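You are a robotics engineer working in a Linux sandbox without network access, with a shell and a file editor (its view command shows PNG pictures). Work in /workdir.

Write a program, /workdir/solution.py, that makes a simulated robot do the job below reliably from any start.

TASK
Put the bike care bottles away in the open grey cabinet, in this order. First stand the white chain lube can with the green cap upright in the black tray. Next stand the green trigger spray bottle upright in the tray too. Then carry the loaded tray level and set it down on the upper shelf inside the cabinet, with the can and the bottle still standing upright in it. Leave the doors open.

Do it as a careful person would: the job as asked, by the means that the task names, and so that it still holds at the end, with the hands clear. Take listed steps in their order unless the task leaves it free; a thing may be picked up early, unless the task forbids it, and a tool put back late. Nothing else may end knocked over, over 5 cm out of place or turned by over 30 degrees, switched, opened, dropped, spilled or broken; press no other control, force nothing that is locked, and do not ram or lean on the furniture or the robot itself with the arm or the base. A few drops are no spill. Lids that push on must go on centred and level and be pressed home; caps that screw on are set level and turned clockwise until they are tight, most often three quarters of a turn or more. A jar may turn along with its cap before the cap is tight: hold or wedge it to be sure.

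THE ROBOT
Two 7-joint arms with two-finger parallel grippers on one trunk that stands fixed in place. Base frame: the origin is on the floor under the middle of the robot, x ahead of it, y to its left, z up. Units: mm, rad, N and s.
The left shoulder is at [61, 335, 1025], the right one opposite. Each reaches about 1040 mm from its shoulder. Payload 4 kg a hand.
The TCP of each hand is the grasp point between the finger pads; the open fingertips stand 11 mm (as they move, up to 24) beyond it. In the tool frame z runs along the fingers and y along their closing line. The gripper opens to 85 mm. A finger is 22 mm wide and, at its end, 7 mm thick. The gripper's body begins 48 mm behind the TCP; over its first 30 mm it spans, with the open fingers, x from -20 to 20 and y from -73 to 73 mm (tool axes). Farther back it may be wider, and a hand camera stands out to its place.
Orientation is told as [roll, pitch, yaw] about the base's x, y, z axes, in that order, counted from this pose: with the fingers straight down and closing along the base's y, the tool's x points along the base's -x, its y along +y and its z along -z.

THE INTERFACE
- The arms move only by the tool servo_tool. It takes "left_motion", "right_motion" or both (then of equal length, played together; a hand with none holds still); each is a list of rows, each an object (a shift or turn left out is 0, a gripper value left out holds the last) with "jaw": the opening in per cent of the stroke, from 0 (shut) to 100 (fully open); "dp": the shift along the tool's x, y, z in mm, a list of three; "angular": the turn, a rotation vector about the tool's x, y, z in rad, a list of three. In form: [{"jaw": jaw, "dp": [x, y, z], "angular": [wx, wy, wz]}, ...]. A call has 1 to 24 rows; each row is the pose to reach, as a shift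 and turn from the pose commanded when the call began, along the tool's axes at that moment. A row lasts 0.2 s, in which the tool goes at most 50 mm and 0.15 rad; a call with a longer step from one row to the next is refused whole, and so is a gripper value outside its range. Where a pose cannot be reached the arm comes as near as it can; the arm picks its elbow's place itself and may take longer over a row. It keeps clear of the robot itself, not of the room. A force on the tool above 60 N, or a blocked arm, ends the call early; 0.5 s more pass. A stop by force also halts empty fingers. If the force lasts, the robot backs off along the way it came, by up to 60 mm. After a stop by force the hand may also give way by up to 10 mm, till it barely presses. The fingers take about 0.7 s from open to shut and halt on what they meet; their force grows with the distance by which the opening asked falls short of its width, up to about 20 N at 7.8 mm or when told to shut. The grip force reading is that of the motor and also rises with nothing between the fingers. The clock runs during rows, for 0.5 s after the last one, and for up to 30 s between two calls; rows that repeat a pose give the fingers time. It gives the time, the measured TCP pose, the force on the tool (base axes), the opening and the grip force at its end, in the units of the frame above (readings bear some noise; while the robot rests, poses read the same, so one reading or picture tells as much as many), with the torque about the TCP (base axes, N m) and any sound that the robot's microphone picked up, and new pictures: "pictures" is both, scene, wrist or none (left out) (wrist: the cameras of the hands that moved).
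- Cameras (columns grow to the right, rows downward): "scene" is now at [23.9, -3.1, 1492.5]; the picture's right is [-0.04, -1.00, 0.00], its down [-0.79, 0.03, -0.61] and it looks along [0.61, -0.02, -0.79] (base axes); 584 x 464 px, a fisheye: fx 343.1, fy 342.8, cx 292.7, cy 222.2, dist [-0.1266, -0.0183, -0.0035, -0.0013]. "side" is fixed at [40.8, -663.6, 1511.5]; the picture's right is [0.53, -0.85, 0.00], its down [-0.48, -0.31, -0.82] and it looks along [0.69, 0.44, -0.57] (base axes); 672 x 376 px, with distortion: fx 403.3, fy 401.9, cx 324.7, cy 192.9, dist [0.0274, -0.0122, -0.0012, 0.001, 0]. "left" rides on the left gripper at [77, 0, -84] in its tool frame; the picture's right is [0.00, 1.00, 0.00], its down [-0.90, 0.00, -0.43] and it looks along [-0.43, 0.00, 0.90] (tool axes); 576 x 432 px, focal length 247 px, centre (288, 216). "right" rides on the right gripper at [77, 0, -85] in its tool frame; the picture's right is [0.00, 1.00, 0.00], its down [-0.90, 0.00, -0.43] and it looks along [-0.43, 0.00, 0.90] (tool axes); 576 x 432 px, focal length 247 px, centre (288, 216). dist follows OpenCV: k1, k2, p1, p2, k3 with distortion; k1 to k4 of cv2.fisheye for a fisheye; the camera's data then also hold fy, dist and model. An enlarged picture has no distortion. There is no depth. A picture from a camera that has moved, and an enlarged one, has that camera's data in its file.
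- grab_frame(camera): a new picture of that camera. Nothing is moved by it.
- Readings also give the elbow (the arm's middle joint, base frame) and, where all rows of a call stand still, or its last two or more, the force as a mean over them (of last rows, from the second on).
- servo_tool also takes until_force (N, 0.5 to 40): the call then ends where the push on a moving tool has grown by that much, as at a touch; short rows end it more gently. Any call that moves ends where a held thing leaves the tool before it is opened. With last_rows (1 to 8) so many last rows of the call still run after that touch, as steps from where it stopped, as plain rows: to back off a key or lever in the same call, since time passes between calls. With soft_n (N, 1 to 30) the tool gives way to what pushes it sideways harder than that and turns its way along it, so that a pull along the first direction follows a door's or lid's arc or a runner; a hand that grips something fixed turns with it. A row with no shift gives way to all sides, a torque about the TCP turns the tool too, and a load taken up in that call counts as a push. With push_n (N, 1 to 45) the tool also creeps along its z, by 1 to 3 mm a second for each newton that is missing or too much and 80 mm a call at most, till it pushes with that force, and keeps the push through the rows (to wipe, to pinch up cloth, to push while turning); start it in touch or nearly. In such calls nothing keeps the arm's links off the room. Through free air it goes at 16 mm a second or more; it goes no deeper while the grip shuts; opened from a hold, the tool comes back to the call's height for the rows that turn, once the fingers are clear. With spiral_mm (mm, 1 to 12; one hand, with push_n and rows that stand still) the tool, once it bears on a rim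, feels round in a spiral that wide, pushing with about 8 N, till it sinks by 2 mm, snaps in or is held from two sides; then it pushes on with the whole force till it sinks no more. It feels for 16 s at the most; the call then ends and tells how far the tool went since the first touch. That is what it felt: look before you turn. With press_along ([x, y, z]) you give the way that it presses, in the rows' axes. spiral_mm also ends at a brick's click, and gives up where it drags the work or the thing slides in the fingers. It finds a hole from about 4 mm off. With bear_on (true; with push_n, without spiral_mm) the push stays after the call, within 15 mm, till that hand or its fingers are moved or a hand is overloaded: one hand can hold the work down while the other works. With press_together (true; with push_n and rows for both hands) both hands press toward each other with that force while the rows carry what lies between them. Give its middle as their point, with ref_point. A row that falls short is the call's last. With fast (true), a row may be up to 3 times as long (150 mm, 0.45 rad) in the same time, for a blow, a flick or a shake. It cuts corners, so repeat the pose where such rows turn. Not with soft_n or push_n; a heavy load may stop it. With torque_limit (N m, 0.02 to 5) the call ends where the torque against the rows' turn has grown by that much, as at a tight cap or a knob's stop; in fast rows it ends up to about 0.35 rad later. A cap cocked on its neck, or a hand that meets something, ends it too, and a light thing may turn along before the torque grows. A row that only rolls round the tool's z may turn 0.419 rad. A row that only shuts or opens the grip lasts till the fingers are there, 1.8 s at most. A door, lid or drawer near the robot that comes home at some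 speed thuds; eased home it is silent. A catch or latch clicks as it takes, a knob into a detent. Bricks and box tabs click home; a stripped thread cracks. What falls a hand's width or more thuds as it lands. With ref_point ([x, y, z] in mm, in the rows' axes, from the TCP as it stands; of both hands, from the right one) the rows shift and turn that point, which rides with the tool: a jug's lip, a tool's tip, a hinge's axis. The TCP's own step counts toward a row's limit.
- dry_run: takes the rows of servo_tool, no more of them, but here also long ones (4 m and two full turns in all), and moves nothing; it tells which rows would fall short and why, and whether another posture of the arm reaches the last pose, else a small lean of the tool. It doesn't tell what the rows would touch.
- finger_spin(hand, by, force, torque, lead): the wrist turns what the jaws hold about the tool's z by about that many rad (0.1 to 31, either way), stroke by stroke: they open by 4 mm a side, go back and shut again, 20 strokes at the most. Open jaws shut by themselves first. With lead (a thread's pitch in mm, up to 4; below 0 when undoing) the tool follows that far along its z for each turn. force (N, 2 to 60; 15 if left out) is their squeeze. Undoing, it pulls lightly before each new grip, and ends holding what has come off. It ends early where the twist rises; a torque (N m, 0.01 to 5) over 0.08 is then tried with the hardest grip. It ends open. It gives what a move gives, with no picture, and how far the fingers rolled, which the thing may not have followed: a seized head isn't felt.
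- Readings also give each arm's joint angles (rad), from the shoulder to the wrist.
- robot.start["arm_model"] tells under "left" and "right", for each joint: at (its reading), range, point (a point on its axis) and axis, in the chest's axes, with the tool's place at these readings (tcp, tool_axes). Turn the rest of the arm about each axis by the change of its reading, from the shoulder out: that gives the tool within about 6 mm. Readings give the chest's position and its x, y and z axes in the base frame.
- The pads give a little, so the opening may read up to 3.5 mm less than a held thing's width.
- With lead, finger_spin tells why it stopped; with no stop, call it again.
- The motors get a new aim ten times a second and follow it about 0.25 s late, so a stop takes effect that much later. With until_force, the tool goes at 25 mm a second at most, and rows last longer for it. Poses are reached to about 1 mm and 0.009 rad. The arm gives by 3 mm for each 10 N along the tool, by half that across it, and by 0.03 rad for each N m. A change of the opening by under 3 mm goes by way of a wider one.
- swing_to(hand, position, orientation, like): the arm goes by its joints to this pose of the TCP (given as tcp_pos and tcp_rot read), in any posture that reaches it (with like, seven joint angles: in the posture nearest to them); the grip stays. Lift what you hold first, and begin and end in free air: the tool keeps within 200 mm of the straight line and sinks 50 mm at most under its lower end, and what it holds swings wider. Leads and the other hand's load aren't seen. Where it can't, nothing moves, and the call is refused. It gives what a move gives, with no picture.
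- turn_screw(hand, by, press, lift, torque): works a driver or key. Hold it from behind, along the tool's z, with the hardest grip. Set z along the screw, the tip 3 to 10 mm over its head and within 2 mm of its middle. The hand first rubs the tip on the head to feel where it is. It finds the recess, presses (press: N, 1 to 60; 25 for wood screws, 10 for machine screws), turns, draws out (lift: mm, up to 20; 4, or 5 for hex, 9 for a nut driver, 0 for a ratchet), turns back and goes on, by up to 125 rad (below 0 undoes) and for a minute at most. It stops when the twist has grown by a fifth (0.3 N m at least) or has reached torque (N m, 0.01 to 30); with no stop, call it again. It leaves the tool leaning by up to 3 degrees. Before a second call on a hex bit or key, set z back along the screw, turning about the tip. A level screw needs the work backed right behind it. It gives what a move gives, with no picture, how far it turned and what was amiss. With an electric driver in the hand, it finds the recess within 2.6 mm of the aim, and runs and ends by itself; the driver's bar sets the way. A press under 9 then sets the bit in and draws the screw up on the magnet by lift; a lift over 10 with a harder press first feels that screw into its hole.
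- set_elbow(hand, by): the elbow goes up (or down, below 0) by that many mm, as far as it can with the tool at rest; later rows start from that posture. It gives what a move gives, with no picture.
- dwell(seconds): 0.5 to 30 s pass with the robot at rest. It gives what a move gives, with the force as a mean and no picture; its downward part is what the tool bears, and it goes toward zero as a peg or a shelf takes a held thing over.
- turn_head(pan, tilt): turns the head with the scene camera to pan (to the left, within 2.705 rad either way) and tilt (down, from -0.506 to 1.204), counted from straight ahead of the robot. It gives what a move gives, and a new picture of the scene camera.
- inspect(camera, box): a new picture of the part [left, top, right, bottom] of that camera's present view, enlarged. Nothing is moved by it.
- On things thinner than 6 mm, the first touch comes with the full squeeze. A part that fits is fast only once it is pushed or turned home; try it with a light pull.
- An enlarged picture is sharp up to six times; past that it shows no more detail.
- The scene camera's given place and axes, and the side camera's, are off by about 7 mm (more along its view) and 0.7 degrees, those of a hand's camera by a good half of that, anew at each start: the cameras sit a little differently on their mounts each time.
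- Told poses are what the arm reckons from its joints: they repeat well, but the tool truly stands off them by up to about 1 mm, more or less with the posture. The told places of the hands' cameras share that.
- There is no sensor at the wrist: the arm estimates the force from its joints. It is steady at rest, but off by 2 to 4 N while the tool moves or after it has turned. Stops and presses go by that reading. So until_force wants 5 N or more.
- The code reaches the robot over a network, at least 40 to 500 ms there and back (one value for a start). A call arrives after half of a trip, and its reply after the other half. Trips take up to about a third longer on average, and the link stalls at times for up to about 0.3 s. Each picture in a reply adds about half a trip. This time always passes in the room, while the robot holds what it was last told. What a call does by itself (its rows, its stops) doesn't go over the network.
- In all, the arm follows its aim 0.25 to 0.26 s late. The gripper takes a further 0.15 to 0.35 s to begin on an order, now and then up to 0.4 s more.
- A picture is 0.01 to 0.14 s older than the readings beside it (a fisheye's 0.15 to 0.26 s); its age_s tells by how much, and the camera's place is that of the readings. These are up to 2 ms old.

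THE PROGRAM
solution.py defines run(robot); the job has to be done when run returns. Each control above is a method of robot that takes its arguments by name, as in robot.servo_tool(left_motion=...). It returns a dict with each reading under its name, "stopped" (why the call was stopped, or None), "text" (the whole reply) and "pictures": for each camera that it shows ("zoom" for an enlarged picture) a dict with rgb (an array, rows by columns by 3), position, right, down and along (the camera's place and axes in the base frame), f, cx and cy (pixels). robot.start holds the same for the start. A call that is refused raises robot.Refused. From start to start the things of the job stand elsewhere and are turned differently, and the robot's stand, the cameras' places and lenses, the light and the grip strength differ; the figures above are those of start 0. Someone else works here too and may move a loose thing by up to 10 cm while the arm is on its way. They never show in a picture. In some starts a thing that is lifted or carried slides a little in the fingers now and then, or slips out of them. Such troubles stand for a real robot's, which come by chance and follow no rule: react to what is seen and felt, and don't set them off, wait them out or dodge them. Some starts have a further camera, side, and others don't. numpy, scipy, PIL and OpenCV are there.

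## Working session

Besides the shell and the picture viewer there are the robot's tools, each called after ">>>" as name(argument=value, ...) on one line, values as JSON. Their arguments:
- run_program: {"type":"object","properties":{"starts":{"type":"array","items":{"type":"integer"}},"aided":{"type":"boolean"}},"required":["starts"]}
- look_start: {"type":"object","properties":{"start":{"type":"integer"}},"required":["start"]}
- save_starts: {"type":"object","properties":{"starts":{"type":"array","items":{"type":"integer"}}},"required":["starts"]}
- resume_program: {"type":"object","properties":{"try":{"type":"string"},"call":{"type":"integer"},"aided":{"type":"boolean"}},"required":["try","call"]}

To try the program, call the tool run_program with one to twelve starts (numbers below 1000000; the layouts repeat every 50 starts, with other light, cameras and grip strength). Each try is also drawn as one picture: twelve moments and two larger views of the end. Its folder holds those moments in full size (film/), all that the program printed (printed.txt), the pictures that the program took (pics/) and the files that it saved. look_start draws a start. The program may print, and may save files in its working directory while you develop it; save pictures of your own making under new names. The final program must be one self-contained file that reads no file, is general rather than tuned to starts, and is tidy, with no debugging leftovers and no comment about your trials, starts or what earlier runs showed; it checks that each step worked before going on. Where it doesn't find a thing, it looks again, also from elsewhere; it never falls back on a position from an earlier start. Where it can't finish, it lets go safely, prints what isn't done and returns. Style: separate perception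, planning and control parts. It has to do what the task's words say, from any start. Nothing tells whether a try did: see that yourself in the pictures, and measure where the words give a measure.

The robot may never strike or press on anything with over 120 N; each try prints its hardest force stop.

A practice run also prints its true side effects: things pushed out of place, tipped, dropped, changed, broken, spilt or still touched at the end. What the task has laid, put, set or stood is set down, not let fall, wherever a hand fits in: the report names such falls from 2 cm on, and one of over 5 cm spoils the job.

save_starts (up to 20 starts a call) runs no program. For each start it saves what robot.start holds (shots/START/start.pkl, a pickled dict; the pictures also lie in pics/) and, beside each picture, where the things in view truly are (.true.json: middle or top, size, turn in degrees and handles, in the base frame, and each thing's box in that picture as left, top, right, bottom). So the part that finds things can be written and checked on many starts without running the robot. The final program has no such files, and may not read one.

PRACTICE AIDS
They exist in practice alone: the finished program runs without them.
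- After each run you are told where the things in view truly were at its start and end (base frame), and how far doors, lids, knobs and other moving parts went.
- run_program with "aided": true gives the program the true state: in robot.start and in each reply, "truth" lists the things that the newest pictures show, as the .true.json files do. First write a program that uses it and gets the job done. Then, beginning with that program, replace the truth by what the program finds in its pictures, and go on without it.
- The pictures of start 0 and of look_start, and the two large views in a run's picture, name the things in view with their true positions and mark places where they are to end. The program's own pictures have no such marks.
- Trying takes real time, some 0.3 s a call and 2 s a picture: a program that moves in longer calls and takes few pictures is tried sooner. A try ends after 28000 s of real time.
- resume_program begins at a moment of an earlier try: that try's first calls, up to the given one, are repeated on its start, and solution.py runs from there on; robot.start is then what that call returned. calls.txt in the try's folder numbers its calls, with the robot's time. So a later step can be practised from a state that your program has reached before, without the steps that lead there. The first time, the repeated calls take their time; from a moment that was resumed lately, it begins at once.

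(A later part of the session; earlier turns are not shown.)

>>> run_program(starts=[213,223,224,225,226,227,228,229,230,231,232,233])

```text
start 213: the program ran to its end; ended at 310 s after 245 calls; force stops 0; side effects: none; picture: runs/060_start213/film.png
truly, at the start (base frame, mm): chain lube can middle [847.0, 205.0, 981.0], turned -64.0 degrees; gear tray top [700.0, -215.0, 903.0], turned 180.0 degrees; bike cleaner bottle middle [861.0, -205.0, 1012.0], turned 17.0 degrees; gear tray middle [700.0, -215.0, 917.0], turned 180.0 degrees; top garage cabinet shelf top [777.0, -120.0, 482.0], turned -90.0 degrees; grease remover jug middle [790.0, 550.0, 1094.0], turned -90.0 degrees; lid middle [790.0, 550.0, 1220.0], turned -90.0 degrees; top tool cabinet drawer middle [662.0, 750.0, 872.0], slid to 0.0 (shut 0.0, open 375.0); second tool cabinet drawer middle [662.0, 750.0, 779.0], slid to 0.0 (shut 0.0, open 375.0); microfibre cloth middle [760.0, 879.0, 963.0], its own corners [[929.0, 1044.0, 963.0], [605.0, 1046.0, 964.0], [597.0, 723.0, 963.0], [920.0, 721.0, 965.0]], 100% lying open; bike cleaner bottle trigger middle [832.0, -214.0, 1080.0], turned to -0.0 degrees (shut 0.0, open 20.0)
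truly, at the end (base frame, mm): chain lube can middle [734.0, -109.0, 567.0], turned -72.0 degrees; gear tray top [688.0, -101.0, 485.0], turned 79.0 degrees; bike cleaner bottle middle [644.0, -93.0, 598.0], turned -12.0 degrees; gear tray middle [688.0, -101.0, 499.0], turned 79.0 degrees; top garage cabinet shelf top [777.0, -120.0, 482.0], turned -90.0 degrees; bike cleaner bottle trigger middle [614.0, -87.0, 666.0], turned to -0.0 degrees (shut 0.0, open 20.0); lid middle [734.0, -109.0, 639.0], turned -72.0 degrees; funnel middle [836.0, 58.0, 544.0], turned -96.0 degrees; masking tape middle [826.0, -224.0, 494.0], turned -88.0 degrees; right garage cabinet door middle [369.0, -506.0, 470.0], turned to 105.0 degrees (shut 0.0, open 105.0); left garage cabinet door middle [369.0, 265.0, 470.0], turned to 105.0 degrees (shut 0.0, open 105.0)
truly, parts that move: top tool cabinet drawer slides from 0 (shut) to 375 (open) mm: 0 at the start, 0 to 0 on the way, 0 at the end; second tool cabinet drawer slides from 0 (shut) to 375 (open) mm: 0 at the start, 0 to 0 on the way, 0 at the end; bike cleaner bottle trigger turns from 0 (shut) to 20 (open) degrees: -0 at the start, -0 to -0 on the way, -0 at the end; third tool cabinet drawer slides from 0 (shut) to 375 (open) mm: 0 at the start, 0 to 0 on the way, 0 at the end; left garage cabinet door turns from 0 (shut) to 105 (open) degrees: 105 at the start, 105 to 105 on the way, 105 at the end; right garage cabinet door turns from 0 (shut) to 105 (open) degrees: 105 at the start, 105 to 105 on the way, 105 at the end
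The loaded tray stands on the upper shelf.

start 223: the program ran to its end; ended at 320 s after 230 calls; force stops 0; side effects: none; picture: runs/060_start223/film.png
truly, at the start (base frame, mm): chain lube can middle [691.0, 109.0, 981.0], turned 44.0 degrees; gear tray top [659.0, -139.0, 903.0], turned 179.0 degrees; bike cleaner bottle middle [852.0, -453.0, 1012.0], turned 32.0 degrees; gear tray middle [659.0, -139.0, 917.0], turned 179.0 degrees; top garage cabinet shelf top [777.0, -170.0, 482.0], turned -90.0 degrees; lid middle [790.0, 500.0, 1220.0], turned -90.0 degrees; grease remover jug middle [790.0, 500.0, 1094.0], turned -90.0 degrees; top tool cabinet drawer middle [661.0, 700.0, 872.0], slid to 0.0 (shut 0.0, open 375.0); microfibre cloth middle [760.0, 829.0, 963.0], its own corners [[929.0, 994.0, 963.0], [605.0, 996.0, 964.0], [597.0, 673.0, 963.0], [920.0, 671.0, 965.0]], 100% lying open; second tool cabinet drawer middle [661.0, 700.0, 779.0], slid to 0.0 (shut 0.0, open 375.0)
truly, at the end (base frame, mm): chain lube can middle [727.0, -149.0, 567.0], turned 16.0 degrees; gear tray top [682.0, -151.0, 485.0], turned 92.0 degrees; bike cleaner bottle middle [636.0, -151.0, 598.0], turned -1.0 degrees; gear tray middle [682.0, -151.0, 499.0], turned 92.0 degrees; top garage cabinet shelf top [777.0, -170.0, 482.0], turned -90.0 degrees; bike cleaner bottle trigger middle [605.0, -151.0, 666.0], turned to -0.0 degrees (shut 0.0, open 20.0); lid middle [727.0, -149.0, 639.0], turned 16.0 degrees; masking tape middle [826.0, -274.0, 494.0], turned -88.0 degrees; funnel middle [836.0, 30.0, 544.0], turned -96.0 degrees; left garage cabinet door middle [369.0, 215.0, 470.0], turned to 105.0 degrees (shut 0.0, open 105.0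); right garage cabinet door middle [369.0, -556.0, 470.0], turned to 105.0 degrees (shut 0.0, open 105.0)
truly, parts that move: top tool cabinet drawer slides from 0 (shut) to 375 (open) mm: 0 at the start, 0 to 0 on the way, 0 at the end; second tool cabinet drawer slides from 0 (shut) to 375 (open) mm: 0 at the start, 0 to 0 on the way, 0 at the end; bike cleaner bottle trigger turns from 0 (shut) to 20 (open) degrees: -0 at the start, -0 to -0 on the way, -0 at the end; right garage cabinet door turns from 0 (shut) to 105 (open) degrees: 105 at the start, 105 to 105 on the way, 105 at the end; left garage cabinet door turns from 0 (shut) to 105 (open) degrees: 105 at the start, 105 to 105 on the way, 105 at the end
The loaded tray stands on the upper shelf.

start 224: the program ran to its end; ended at 411 s after 300 calls; force stops 0; side effects: none; picture: runs/060_start224/film.png
truly, at the start (base frame, mm): chain lube can middle [671.0, 27.0, 981.0], turned 1.0 degrees; gear tray top [686.0, -167.0, 903.0], turned 146.0 degrees; bike cleaner bottle middle [652.0, -390.0, 1012.0], turned 160.0 degrees; gear tray middle [686.0, -167.0, 917.0], turned 146.0 degrees; top garage cabinet shelf top [777.0, -120.0, 482.0], turned -90.0 degrees; bike cleaner bottle trigger middle [681.0, -401.0, 1080.0], turned to -0.0 degrees (shut 0.0, open 20.0); lid middle [671.0, 27.0, 1053.0], turned 1.0 degrees
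truly, at the end (base frame, mm): chain lube can middle [740.0, 41.0, 567.0], turned 7.0 degrees; bike cleaner bottle middle [664.0, 31.0, 598.0], turned -173.0 degrees; gear tray middle [694.0, 35.0, 499.0], turned 97.0 degrees; top garage cabinet shelf top [777.0, -120.0, 482.0], turned -90.0 degrees; bike cleaner bottle trigger middle [695.0, 35.0, 666.0], turned to -0.0 degrees (shut 0.0, open 20.0); lid middle [740.0, 41.0, 639.0], turned 7.0 degrees; left garage cabinet door middle [369.0, 265.0, 470.0], turned to 105.0 degrees (shut 0.0, open 105.0); masking tape middle [826.0, -224.0, 494.0], turned -88.0 degrees; funnel middle [867.0, -7.0, 544.0], turned -96.0 degrees
truly, parts that move: bike cleaner bottle trigger turns from 0 (shut) to 20 (open) degrees: -0 at the start, -0 to -0 on the way, -0 at the end; left garage cabinet door turns from 0 (shut) to 105 (open) degrees: 105 at the start, 105 to 105 on the way, 105 at the end
Setback: the tray is no longer where it was.
The bottle slid in the fingers; gripping it again.
The bottle slid in the fingers; gripping it again.
The loaded tray stands on the upper shelf.

start 225: the program ran to its end; ended at 400 s after 235 calls; force stops 0; side effects: none; picture: runs/060_start225/film.png
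truly, at the start (base frame, mm): chain lube can middle [863.0, 140.0, 981.0], turned -147.0 degrees; gear tray top [642.0, 3.0, 903.0], turned -63.0 degrees; bike cleaner bottle middle [627.0, -219.0, 1012.0], turned -98.0 degrees; gear tray middle [642.0, 3.0, 917.0], turned -63.0 degrees; top garage cabinet shelf top [777.0, -120.0, 482.0], turned -90.0 degrees; bike cleaner bottle trigger middle [631.0, -188.0, 1080.0], turned to -0.0 degrees (shut 0.0, open 20.0)
truly, at the end (base frame, mm): chain lube can middle [720.0, -115.0, 567.0], turned -178.0 degrees; gear tray top [675.0, -115.0, 485.0], turned -90.0 degrees; bike cleaner bottle middle [646.0, -114.0, 598.0], turned 179.0 degrees; gear tray middle [675.0, -115.0, 499.0], turned -90.0 degrees; top garage cabinet shelf top [777.0, -120.0, 482.0], turned -90.0 degrees; bike cleaner bottle trigger middle [676.0, -114.0, 666.0], turned to -0.0 degrees (shut 0.0, open 20.0); lid middle [720.0, -115.0, 639.0], turned -178.0 degrees; masking tape middle [826.0, -224.0, 494.0], turned -88.0 degrees; left garage cabinet door middle [369.0, 266.0, 470.0], turned to 105.0 degrees (shut 0.0, open 105.0); funnel middle [836.0, 85.0, 544.0], turned -96.0 degrees; right garage cabinet door middle [369.0, -506.0, 470.0], turned to 105.0 degrees (shut 0.0, open 105.0)
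truly, parts that move: bike cleaner bottle trigger turns from 0 (shut) to 20 (open) degrees: -0 at the start, -0 to -0 on the way, -0 at the end; left garage cabinet door turns from 0 (shut) to 105 (open) degrees: 105 at the start, 105 to 105 on the way, 105 at the end; right garage cabinet door turns from 0 (shut) to 105 (open) degrees: 105 at the start, 105 to 105 on the way, 105 at the end
The can slid in the fingers; gripping it again.
Setback: the can is slipping out of the fingers.
The loaded tray stands on the upper shelf.

start 226: the program ran to its end; ended at 255 s after 226 calls; force stops 0; side effects: none; picture: runs/060_start226/film.png
truly, at the start (base frame, mm): chain lube can middle [588.0, 88.0, 981.0], turned 25.0 degrees; gear tray top [854.0, -28.0, 903.0], turned 142.0 degrees; bike cleaner bottle middle [687.0, -309.0, 1012.0], turned -49.0 degrees; gear tray middle [854.0, -28.0, 917.0], turned 142.0 degrees; top garage cabinet shelf top [777.0, -120.0, 482.0], turned -90.0 degrees; bike cleaner bottle trigger middle [667.0, -286.0, 1080.0], turned to -0.0 degrees (shut 0.0, open 20.0); lid middle [588.0, 88.0, 1053.0], turned 25.0 degrees
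truly, at the end (base frame, mm): chain lube can middle [733.0, -92.0, 567.0], turned 12.0 degrees; gear tray top [687.0, -83.0, 485.0], turned 78.0 degrees; bike cleaner bottle middle [659.0, -82.0, 598.0], turned 168.0 degrees; gear tray middle [687.0, -83.0, 499.0], turned 78.0 degrees; top garage cabinet shelf top [777.0, -120.0, 482.0], turned -90.0 degrees; bike cleaner bottle trigger middle [689.0, -88.0, 666.0], turned to -0.0 degrees (shut 0.0, open 20.0); lid middle [733.0, -92.0, 639.0], turned 12.0 degrees; funnel middle [836.0, 43.0, 544.0], turned -96.0 degrees; masking tape middle [826.0, -224.0, 494.0], turned -88.0 degrees; left garage cabinet door middle [369.0, 265.0, 470.0], turned to 105.0 degrees (shut 0.0, open 105.0); right garage cabinet door middle [369.0, -506.0, 470.0], turned to 105.0 degrees (shut 0.0, open 105.0)
truly, parts that move: bike cleaner bottle trigger turns from 0 (shut) to 20 (open) degrees: -0 at the start, -0 to -0 on the way, -0 at the end; left garage cabinet door turns from 0 (shut) to 105 (open) degrees: 105 at the start, 105 to 105 on the way, 105 at the end; right garage cabinet door turns from 0 (shut) to 105 (open) degrees: 105 at the start, 105 to 105 on the way, 105 at the end
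The loaded tray stands on the upper shelf.

start 227: the program ran to its end; ended at 350 s after 228 calls; force stops 0; side effects: none; picture: runs/060_start227/film.png
truly, at the start (base frame, mm): chain lube can middle [641.0, 150.0, 981.0], turned -139.0 degrees; gear tray top [801.0, 80.0, 903.0], turned 1.0 degrees; bike cleaner bottle middle [599.0, -297.0, 1012.0], turned -154.0 degrees; gear tray middle [801.0, 80.0, 917.0], turned 1.0 degrees; top garage cabinet shelf top [777.0, -120.0, 482.0], turned -90.0 degrees; bike cleaner bottle trigger middle [627.0, -284.0, 1080.0], turned to -0.0 degrees (shut 0.0, open 20.0); lid middle [641.0, 150.0, 1053.0], turned -139.0 degrees
truly, at the end (base frame, mm): chain lube can middle [722.0, -116.0, 567.0], turned -140.0 degrees; gear tray top [674.0, -117.0, 485.0], turned -90.0 degrees; bike cleaner bottle middle [646.0, -116.0, 598.0], turned -173.0 degrees; gear tray middle [674.0, -117.0, 499.0], turned -90.0 degrees; top garage cabinet shelf top [777.0, -120.0, 482.0], turned -90.0 degrees; bike cleaner bottle trigger middle [676.0, -112.0, 666.0], turned to -0.0 degrees (shut 0.0, open 20.0); lid middle [722.0, -116.0, 639.0], turned -140.0 degrees; masking tape middle [826.0, -224.0, 494.0], turned -88.0 degrees; left garage cabinet door middle [369.0, 265.0, 470.0], turned to 105.0 degrees (shut 0.0, open 105.0); funnel middle [836.0, 93.0, 544.0], turned -96.0 degrees; right garage cabinet door middle [369.0, -506.0, 470.0], turned to 105.0 degrees (shut 0.0, open 105.0)
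truly, parts that move: bike cleaner bottle trigger turns from 0 (shut) to 20 (open) degrees: -0 at the start, -0 to -0 on the way, -0 at the end; left garage cabinet door turns from 0 (shut) to 105 (open) degrees: 105 at the start, 105 to 105 on the way, 105 at the end; right garage cabinet door turns from 0 (shut) to 105 (open) degrees: 105 at the start, 105 to 105 on the way, 105 at the end
The loaded tray stands on the upper shelf.

start 228: the program ran to its end; ended at 394 s after 323 calls; force stops 0; side effects: none; picture: runs/060_start228/film.png
truly, at the start (base frame, mm): chain lube can middle [812.0, 90.0, 981.0], turned 54.0 degrees; gear tray top [823.0, -126.0, 903.0], turned -98.0 degrees; bike cleaner bottle middle [707.0, -386.0, 1012.0], turned 64.0 degrees; gear tray middle [823.0, -126.0, 917.0], turned -98.0 degrees; top garage cabinet shelf top [777.0, -120.0, 482.0], turned -90.0 degrees; grease remover jug middle [790.0, 550.0, 1094.0], turned -90.0 degrees; lid middle [790.0, 550.0, 1220.0], turned -90.0 degrees; top tool cabinet drawer middle [662.0, 750.0, 872.0], slid to 0.0 (shut 0.0, open 375.0); second tool cabinet drawer middle [662.0, 750.0, 779.0], slid to 0.0 (shut 0.0, open 375.0); microfibre cloth middle [760.0, 879.0, 963.0], its own corners [[929.0, 1044.0, 963.0], [605.0, 1046.0, 964.0], [597.0, 723.0, 963.0], [920.0, 721.0, 965.0]], 100% lying open
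truly, at the end (base frame, mm): chain lube can middle [723.0, -67.0, 567.0], turned 69.0 degrees; gear tray top [674.0, -70.0, 485.0], turned -90.0 degrees; bike cleaner bottle middle [631.0, -67.0, 598.0], turned -1.0 degrees; gear tray middle [674.0, -70.0, 499.0], turned -90.0 degrees; top garage cabinet shelf top [777.0, -120.0, 482.0], turned -90.0 degrees; bike cleaner bottle trigger middle [600.0, -66.0, 666.0], turned to -0.0 degrees (shut 0.0, open 20.0); lid middle [723.0, -67.0, 639.0], turned 69.0 degrees; masking tape middle [826.0, -224.0, 494.0], turned -88.0 degrees; left garage cabinet door middle [369.0, 265.0, 470.0], turned to 105.0 degrees (shut 0.0, open 105.0); funnel middle [875.0, -7.0, 544.0], turned -96.0 degrees; right garage cabinet door middle [369.0, -506.0, 470.0], turned to 105.0 degrees (shut 0.0, open 105.0)
truly, parts that move: top tool cabinet drawer slides from 0 (shut) to 375 (open) mm: 0 at the start, 0 to 0 on the way, 0 at the end; second tool cabinet drawer slides from 0 (shut) to 375 (open) mm: 0 at the start, 0 to 0 on the way, 0 at the end; bike cleaner bottle trigger turns from 0 (shut) to 20 (open) degrees: -0 at the start, -0 to -0 on the way, -0 at the end; left garage cabinet door turns from 0 (shut) to 105 (open) degrees: 105 at the start, 105 to 105 on the way, 105 at the end; right garage cabinet door turns from 0 (shut) to 105 (open) degrees: 105 at the start, 105 to 105 on the way, 105 at the end
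The bottle slid in the fingers; gripping it again.
Setback: the bottle is slipping out of the fingers.
The bottle slid in the fingers; gripping it again.
The loaded tray stands on the upper shelf.

start 229: the program ran to its end; ended at 342 s after 327 calls; force stops 0; side effects: none; picture: runs/060_start229/film.png
truly, at the start (base frame, mm): chain lube can middle [789.0, 135.0, 981.0], turned 169.0 degrees; gear tray top [646.0, -71.0, 903.0], turned 75.0 degrees; bike cleaner bottle middle [736.0, -337.0, 1012.0], turned 84.0 degrees; gear tray middle [646.0, -71.0, 917.0], turned 75.0 degrees; top garage cabinet shelf top [777.0, -120.0, 482.0], turned -90.0 degrees
truly, at the end (base frame, mm): chain lube can middle [723.0, -115.0, 567.0], turned 172.0 degrees; gear tray top [674.0, -117.0, 485.0], turned 90.0 degrees; bike cleaner bottle middle [631.0, -114.0, 598.0], turned -1.0 degrees; gear tray middle [674.0, -117.0, 499.0], turned 90.0 degrees; top garage cabinet shelf top [777.0, -120.0, 482.0], turned -90.0 degrees; bike cleaner bottle trigger middle [601.0, -113.0, 666.0], turned to -0.0 degrees (shut 0.0, open 20.0); lid middle [723.0, -115.0, 639.0], turned 172.0 degrees; masking tape middle [826.0, -224.0, 494.0], turned -88.0 degrees; funnel middle [836.0, -62.0, 544.0], turned -96.0 degrees; left garage cabinet door middle [369.0, 265.0, 470.0], turned to 105.0 degrees (shut 0.0, open 105.0); right garage cabinet door middle [369.0, -506.0, 470.0], turned to 105.0 degrees (shut 0.0, open 105.0)
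truly, parts that move: bike cleaner bottle trigger turns from 0 (shut) to 20 (open) degrees: -0 at the start, -0 to -0 on the way, -0 at the end; right garage cabinet door turns from 0 (shut) to 105 (open) degrees: 105 at the start, 105 to 105 on the way, 105 at the end; left garage cabinet door turns from 0 (shut) to 105 (open) degrees: 105 at the start, 105 to 105 on the way, 105 at the end
Setback: the bottle is slipping out of the fingers.
Setback: the bottle is slipping out of the fingers.
The loaded tray stands on the upper shelf.

start 230: the program ran to its end; ended at 281 s after 237 calls; force stops 0; side effects: none; picture: runs/060_start230/film.png
truly, at the start (base frame, mm): chain lube can middle [752.0, 201.0, 981.0], turned -122.0 degrees; gear tray top [746.0, -70.0, 903.0], turned 176.0 degrees; bike cleaner bottle middle [705.0, -288.0, 1012.0], turned -35.0 degrees; gear tray middle [746.0, -70.0, 917.0], turned 176.0 degrees; top garage cabinet shelf top [777.0, -120.0, 482.0], turned -90.0 degrees; bike cleaner bottle trigger middle [680.0, -271.0, 1080.0], turned to -0.0 degrees (shut 0.0, open 20.0); lid middle [752.0, 201.0, 1053.0], turned -122.0 degrees
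truly, at the end (base frame, mm): chain lube can middle [735.0, -109.0, 567.0], turned -131.0 degrees; gear tray top [686.0, -102.0, 485.0], turned 81.0 degrees; bike cleaner bottle middle [646.0, -92.0, 598.0], turned -9.0 degrees; gear tray middle [686.0, -102.0, 499.0], turned 81.0 degrees; top garage cabinet shelf top [777.0, -120.0, 482.0], turned -90.0 degrees; bike cleaner bottle trigger middle [616.0, -87.0, 666.0], turned to -0.0 degrees (shut 0.0, open 20.0); lid middle [735.0, -109.0, 639.0], turned -131.0 degrees; masking tape middle [826.0, -224.0, 494.0], turned -88.0 degrees; left garage cabinet door middle [369.0, 265.0, 470.0], turned to 105.0 degrees (shut 0.0, open 105.0); right garage cabinet door middle [369.0, -506.0, 470.0], turned to 105.0 degrees (shut 0.0, open 105.0); funnel middle [925.0, -7.0, 544.0], turned -96.0 degrees
truly, parts that move: bike cleaner bottle trigger turns from 0 (shut) to 20 (open) degrees: -0 at the start, -0 to -0 on the way, -0 at the end; left garage cabinet door turns from 0 (shut) to 105 (open) degrees: 105 at the start, 105 to 105 on the way, 105 at the end; right garage cabinet door turns from 0 (shut) to 105 (open) degrees: 105 at the start, 105 to 105 on the way, 105 at the end
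The loaded tray stands on the upper shelf.

start 231: the program ran to its end; ended at 333 s after 262 calls; force stops 0; side effects: none; picture: runs/060_start231/film.png
truly, at the start (base frame, mm): chain lube can middle [620.0, -2.0, 981.0], turned 134.0 degrees; gear tray top [789.0, 42.0, 903.0], turned -14.0 degrees; bike cleaner bottle middle [689.0, -218.0, 1012.0], turned 6.0 degrees; gear tray middle [789.0, 42.0, 917.0], turned -14.0 degrees; top garage cabinet shelf top [777.0, -120.0, 482.0], turned -90.0 degrees; lid middle [620.0, -2.0, 1053.0], turned 134.0 degrees; bike cleaner bottle trigger middle [659.0, -221.0, 1080.0], turned to -0.0 degrees (shut 0.0, open 20.0)
truly, at the end (base frame, mm): chain lube can middle [743.0, -81.0, 567.0], turned 139.0 degrees; bike cleaner bottle middle [652.0, -66.0, 598.0], turned -10.0 degrees; gear tray middle [695.0, -73.0, 499.0], turned -100.0 degrees; top garage cabinet shelf top [777.0, -120.0, 482.0], turned -90.0 degrees; bike cleaner bottle trigger middle [622.0, -61.0, 666.0], turned to -0.0 degrees (shut 0.0, open 20.0); lid middle [743.0, -81.0, 639.0], turned 139.0 degrees; left garage cabinet door middle [369.0, 265.0, 470.0], turned to 105.0 degrees (shut 0.0, open 105.0); funnel middle [836.0, 90.0, 544.0], turned -96.0 degrees; masking tape middle [826.0, -224.0, 494.0], turned -88.0 degrees; right garage cabinet door middle [369.0, -506.0, 470.0], turned to 105.0 degrees (shut 0.0, open 105.0)
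truly, parts that move: bike cleaner bottle trigger turns from 0 (shut) to 20 (open) degrees: -0 at the start, -0 to -0 on the way, -0 at the end; top tool cabinet drawer slides from 0 (shut) to 375 (open) mm: 0 at the start, 0 to 0 on the way, 0 at the end; second tool cabinet drawer slides from 0 (shut) to 375 (open) mm: 0 at the start, 0 to 0 on the way, 0 at the end; third tool cabinet drawer slides from 0 (shut) to 375 (open) mm: 0 at the start, 0 to 0 on the way, 0 at the end; left garage cabinet door turns from 0 (shut) to 105 (open) degrees: 105 at the start, 105 to 105 on the way, 105 at the end; right garage cabinet door turns from 0 (shut) to 105 (open) degrees: 105 at the start, 105 to 105 on the way, 105 at the end
Setback: the tray is no longer where it was.
The loaded tray stands on the upper shelf.

start 232: the program ran to its end; ended at 312 s after 233 calls; force stops 0; side effects: none; picture: runs/060_start232/film.png
truly, at the start (base frame, mm): chain lube can middle [711.0, 49.0, 981.0], turned -22.0 degrees; gear tray top [686.0, -180.0, 903.0], turned 133.0 degrees; bike cleaner bottle middle [697.0, -448.0, 1012.0], turned 67.0 degrees; gear tray middle [686.0, -180.0, 917.0], turned 133.0 degrees; top garage cabinet shelf top [777.0, -120.0, 482.0], turned -90.0 degrees; lid middle [711.0, 49.0, 1053.0], turned -22.0 degrees
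truly, at the end (base frame, mm): chain lube can middle [724.0, -169.0, 567.0], turned -21.0 degrees; gear tray top [675.0, -169.0, 485.0], turned 91.0 degrees; bike cleaner bottle middle [631.0, -169.0, 598.0], turned -4.0 degrees; gear tray middle [675.0, -169.0, 499.0], turned 91.0 degrees; top garage cabinet shelf top [777.0, -120.0, 482.0], turned -90.0 degrees; bike cleaner bottle trigger middle [601.0, -167.0, 666.0], turned to -0.0 degrees (shut 0.0, open 20.0); lid middle [724.0, -169.0, 639.0], turned -21.0 degrees; funnel middle [765.0, -7.0, 544.0], turned -96.0 degrees; right garage cabinet door middle [369.0, -506.0, 470.0], turned to 105.0 degrees (shut 0.0, open 105.0); masking tape middle [832.0, -224.0, 494.0], turned -88.0 degrees; left garage cabinet door middle [369.0, 265.0, 470.0], turned to 105.0 degrees (shut 0.0, open 105.0)
truly, parts that move: bike cleaner bottle trigger turns from 0 (shut) to 20 (open) degrees: -0 at the start, -0 to -0 on the way, -0 at the end; left garage cabinet door turns from 0 (shut) to 105 (open) degrees: 105 at the start, 105 to 105 on the way, 105 at the end; right garage cabinet door turns from 0 (shut) to 105 (open) degrees: 105 at the start, 105 to 105 on the way, 105 at the end
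The loaded tray stands on the upper shelf.

start 233: the program ran to its end; ended at 365 s after 242 calls; force stops 0; side effects: none; picture: runs/060_start233/film.png
truly, at the start (base frame, mm): chain lube can middle [837.0, 139.0, 981.0], turned -174.0 degrees; gear tray top [623.0, -107.0, 903.0], turned 168.0 degrees; bike cleaner bottle middle [781.0, -234.0, 1012.0], turned 81.0 degrees; gear tray middle [623.0, -107.0, 917.0], turned 168.0 degrees; top garage cabinet shelf top [777.0, -120.0, 482.0], turned -90.0 degrees; bike cleaner bottle trigger middle [776.0, -264.0, 1080.0], turned to -0.0 degrees (shut 0.0, open 20.0)
truly, at the end (base frame, mm): chain lube can middle [722.0, 8.0, 567.0], turned -175.0 degrees; gear tray top [676.0, 8.0, 485.0], turned 89.0 degrees; bike cleaner bottle middle [633.0, 9.0, 598.0], turned -1.0 degrees; gear tray middle [676.0, 8.0, 499.0], turned 89.0 degrees; top garage cabinet shelf top [777.0, -120.0, 482.0], turned -90.0 degrees; bike cleaner bottle trigger middle [603.0, 10.0, 666.0], turned to -0.0 degrees (shut 0.0, open 20.0); lid middle [722.0, 8.0, 639.0], turned -175.0 degrees; left garage cabinet door middle [369.0, 265.0, 470.0], turned to 105.0 degrees (shut 0.0, open 105.0); funnel middle [836.0, 24.0, 544.0], turned -96.0 degrees; masking tape middle [826.0, -224.0, 494.0], turned -88.0 degrees
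truly, parts that move: bike cleaner bottle trigger turns from 0 (shut) to 20 (open) degrees: -0 at the start, -0 to -0 on the way, -0 at the end; left garage cabinet door turns from 0 (shut) to 105 (open) degrees: 105 at the start, 105 to 105 on the way, 105 at the end
The loaded tray stands on the upper shelf.
```

View /workdir/runs/060_start213/film.png

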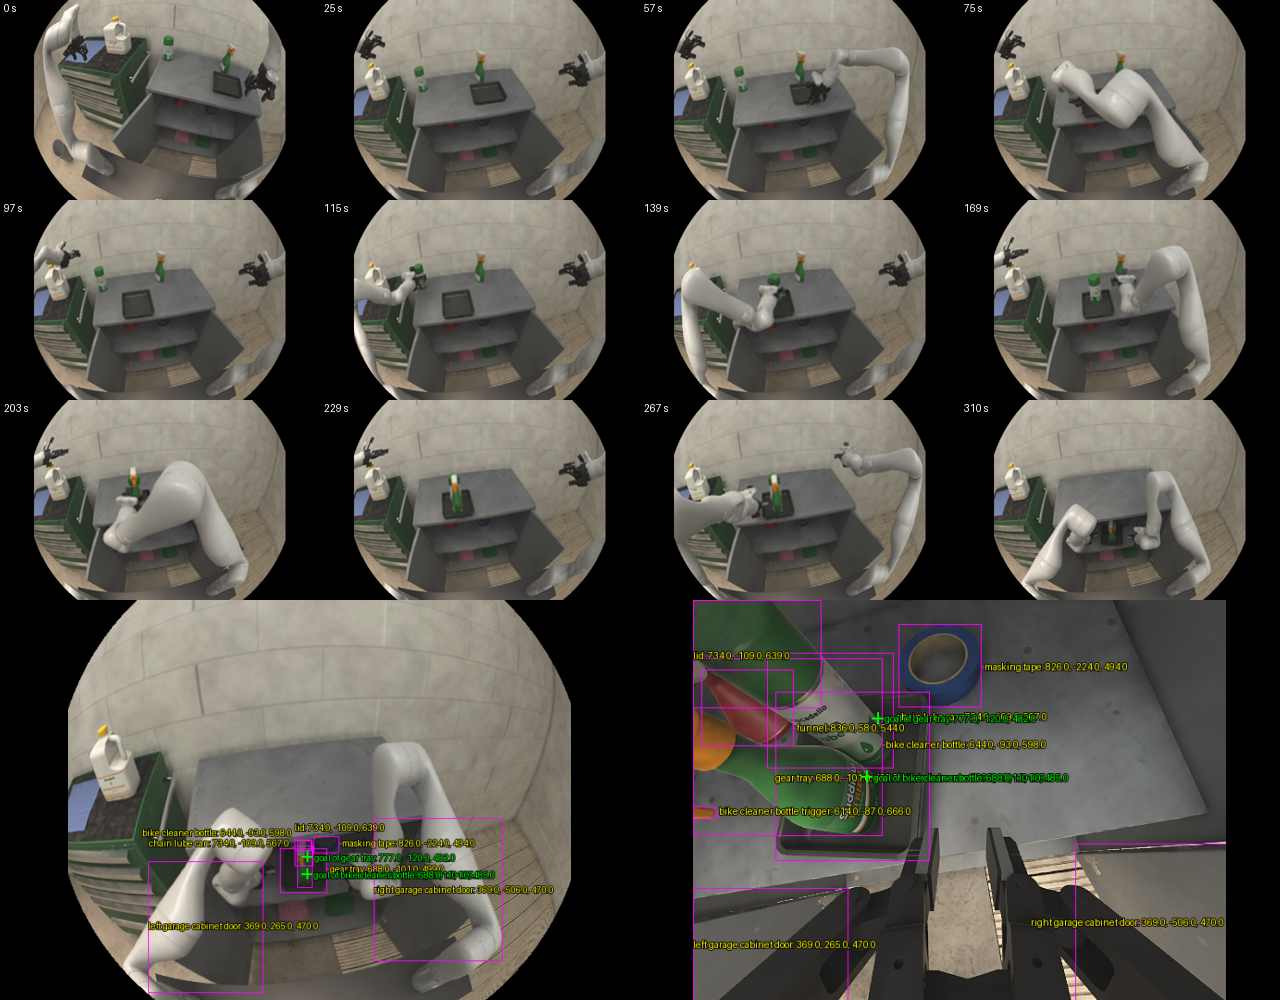

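```bash
cd /workdir && md5sum solution.py dev/solution_060.py
```

```text
14657ac1a5e94e957dfbb59adb52d118  solution.py
14657ac1a5e94e957dfbb59adb52d118  dev/solution_060.py
```

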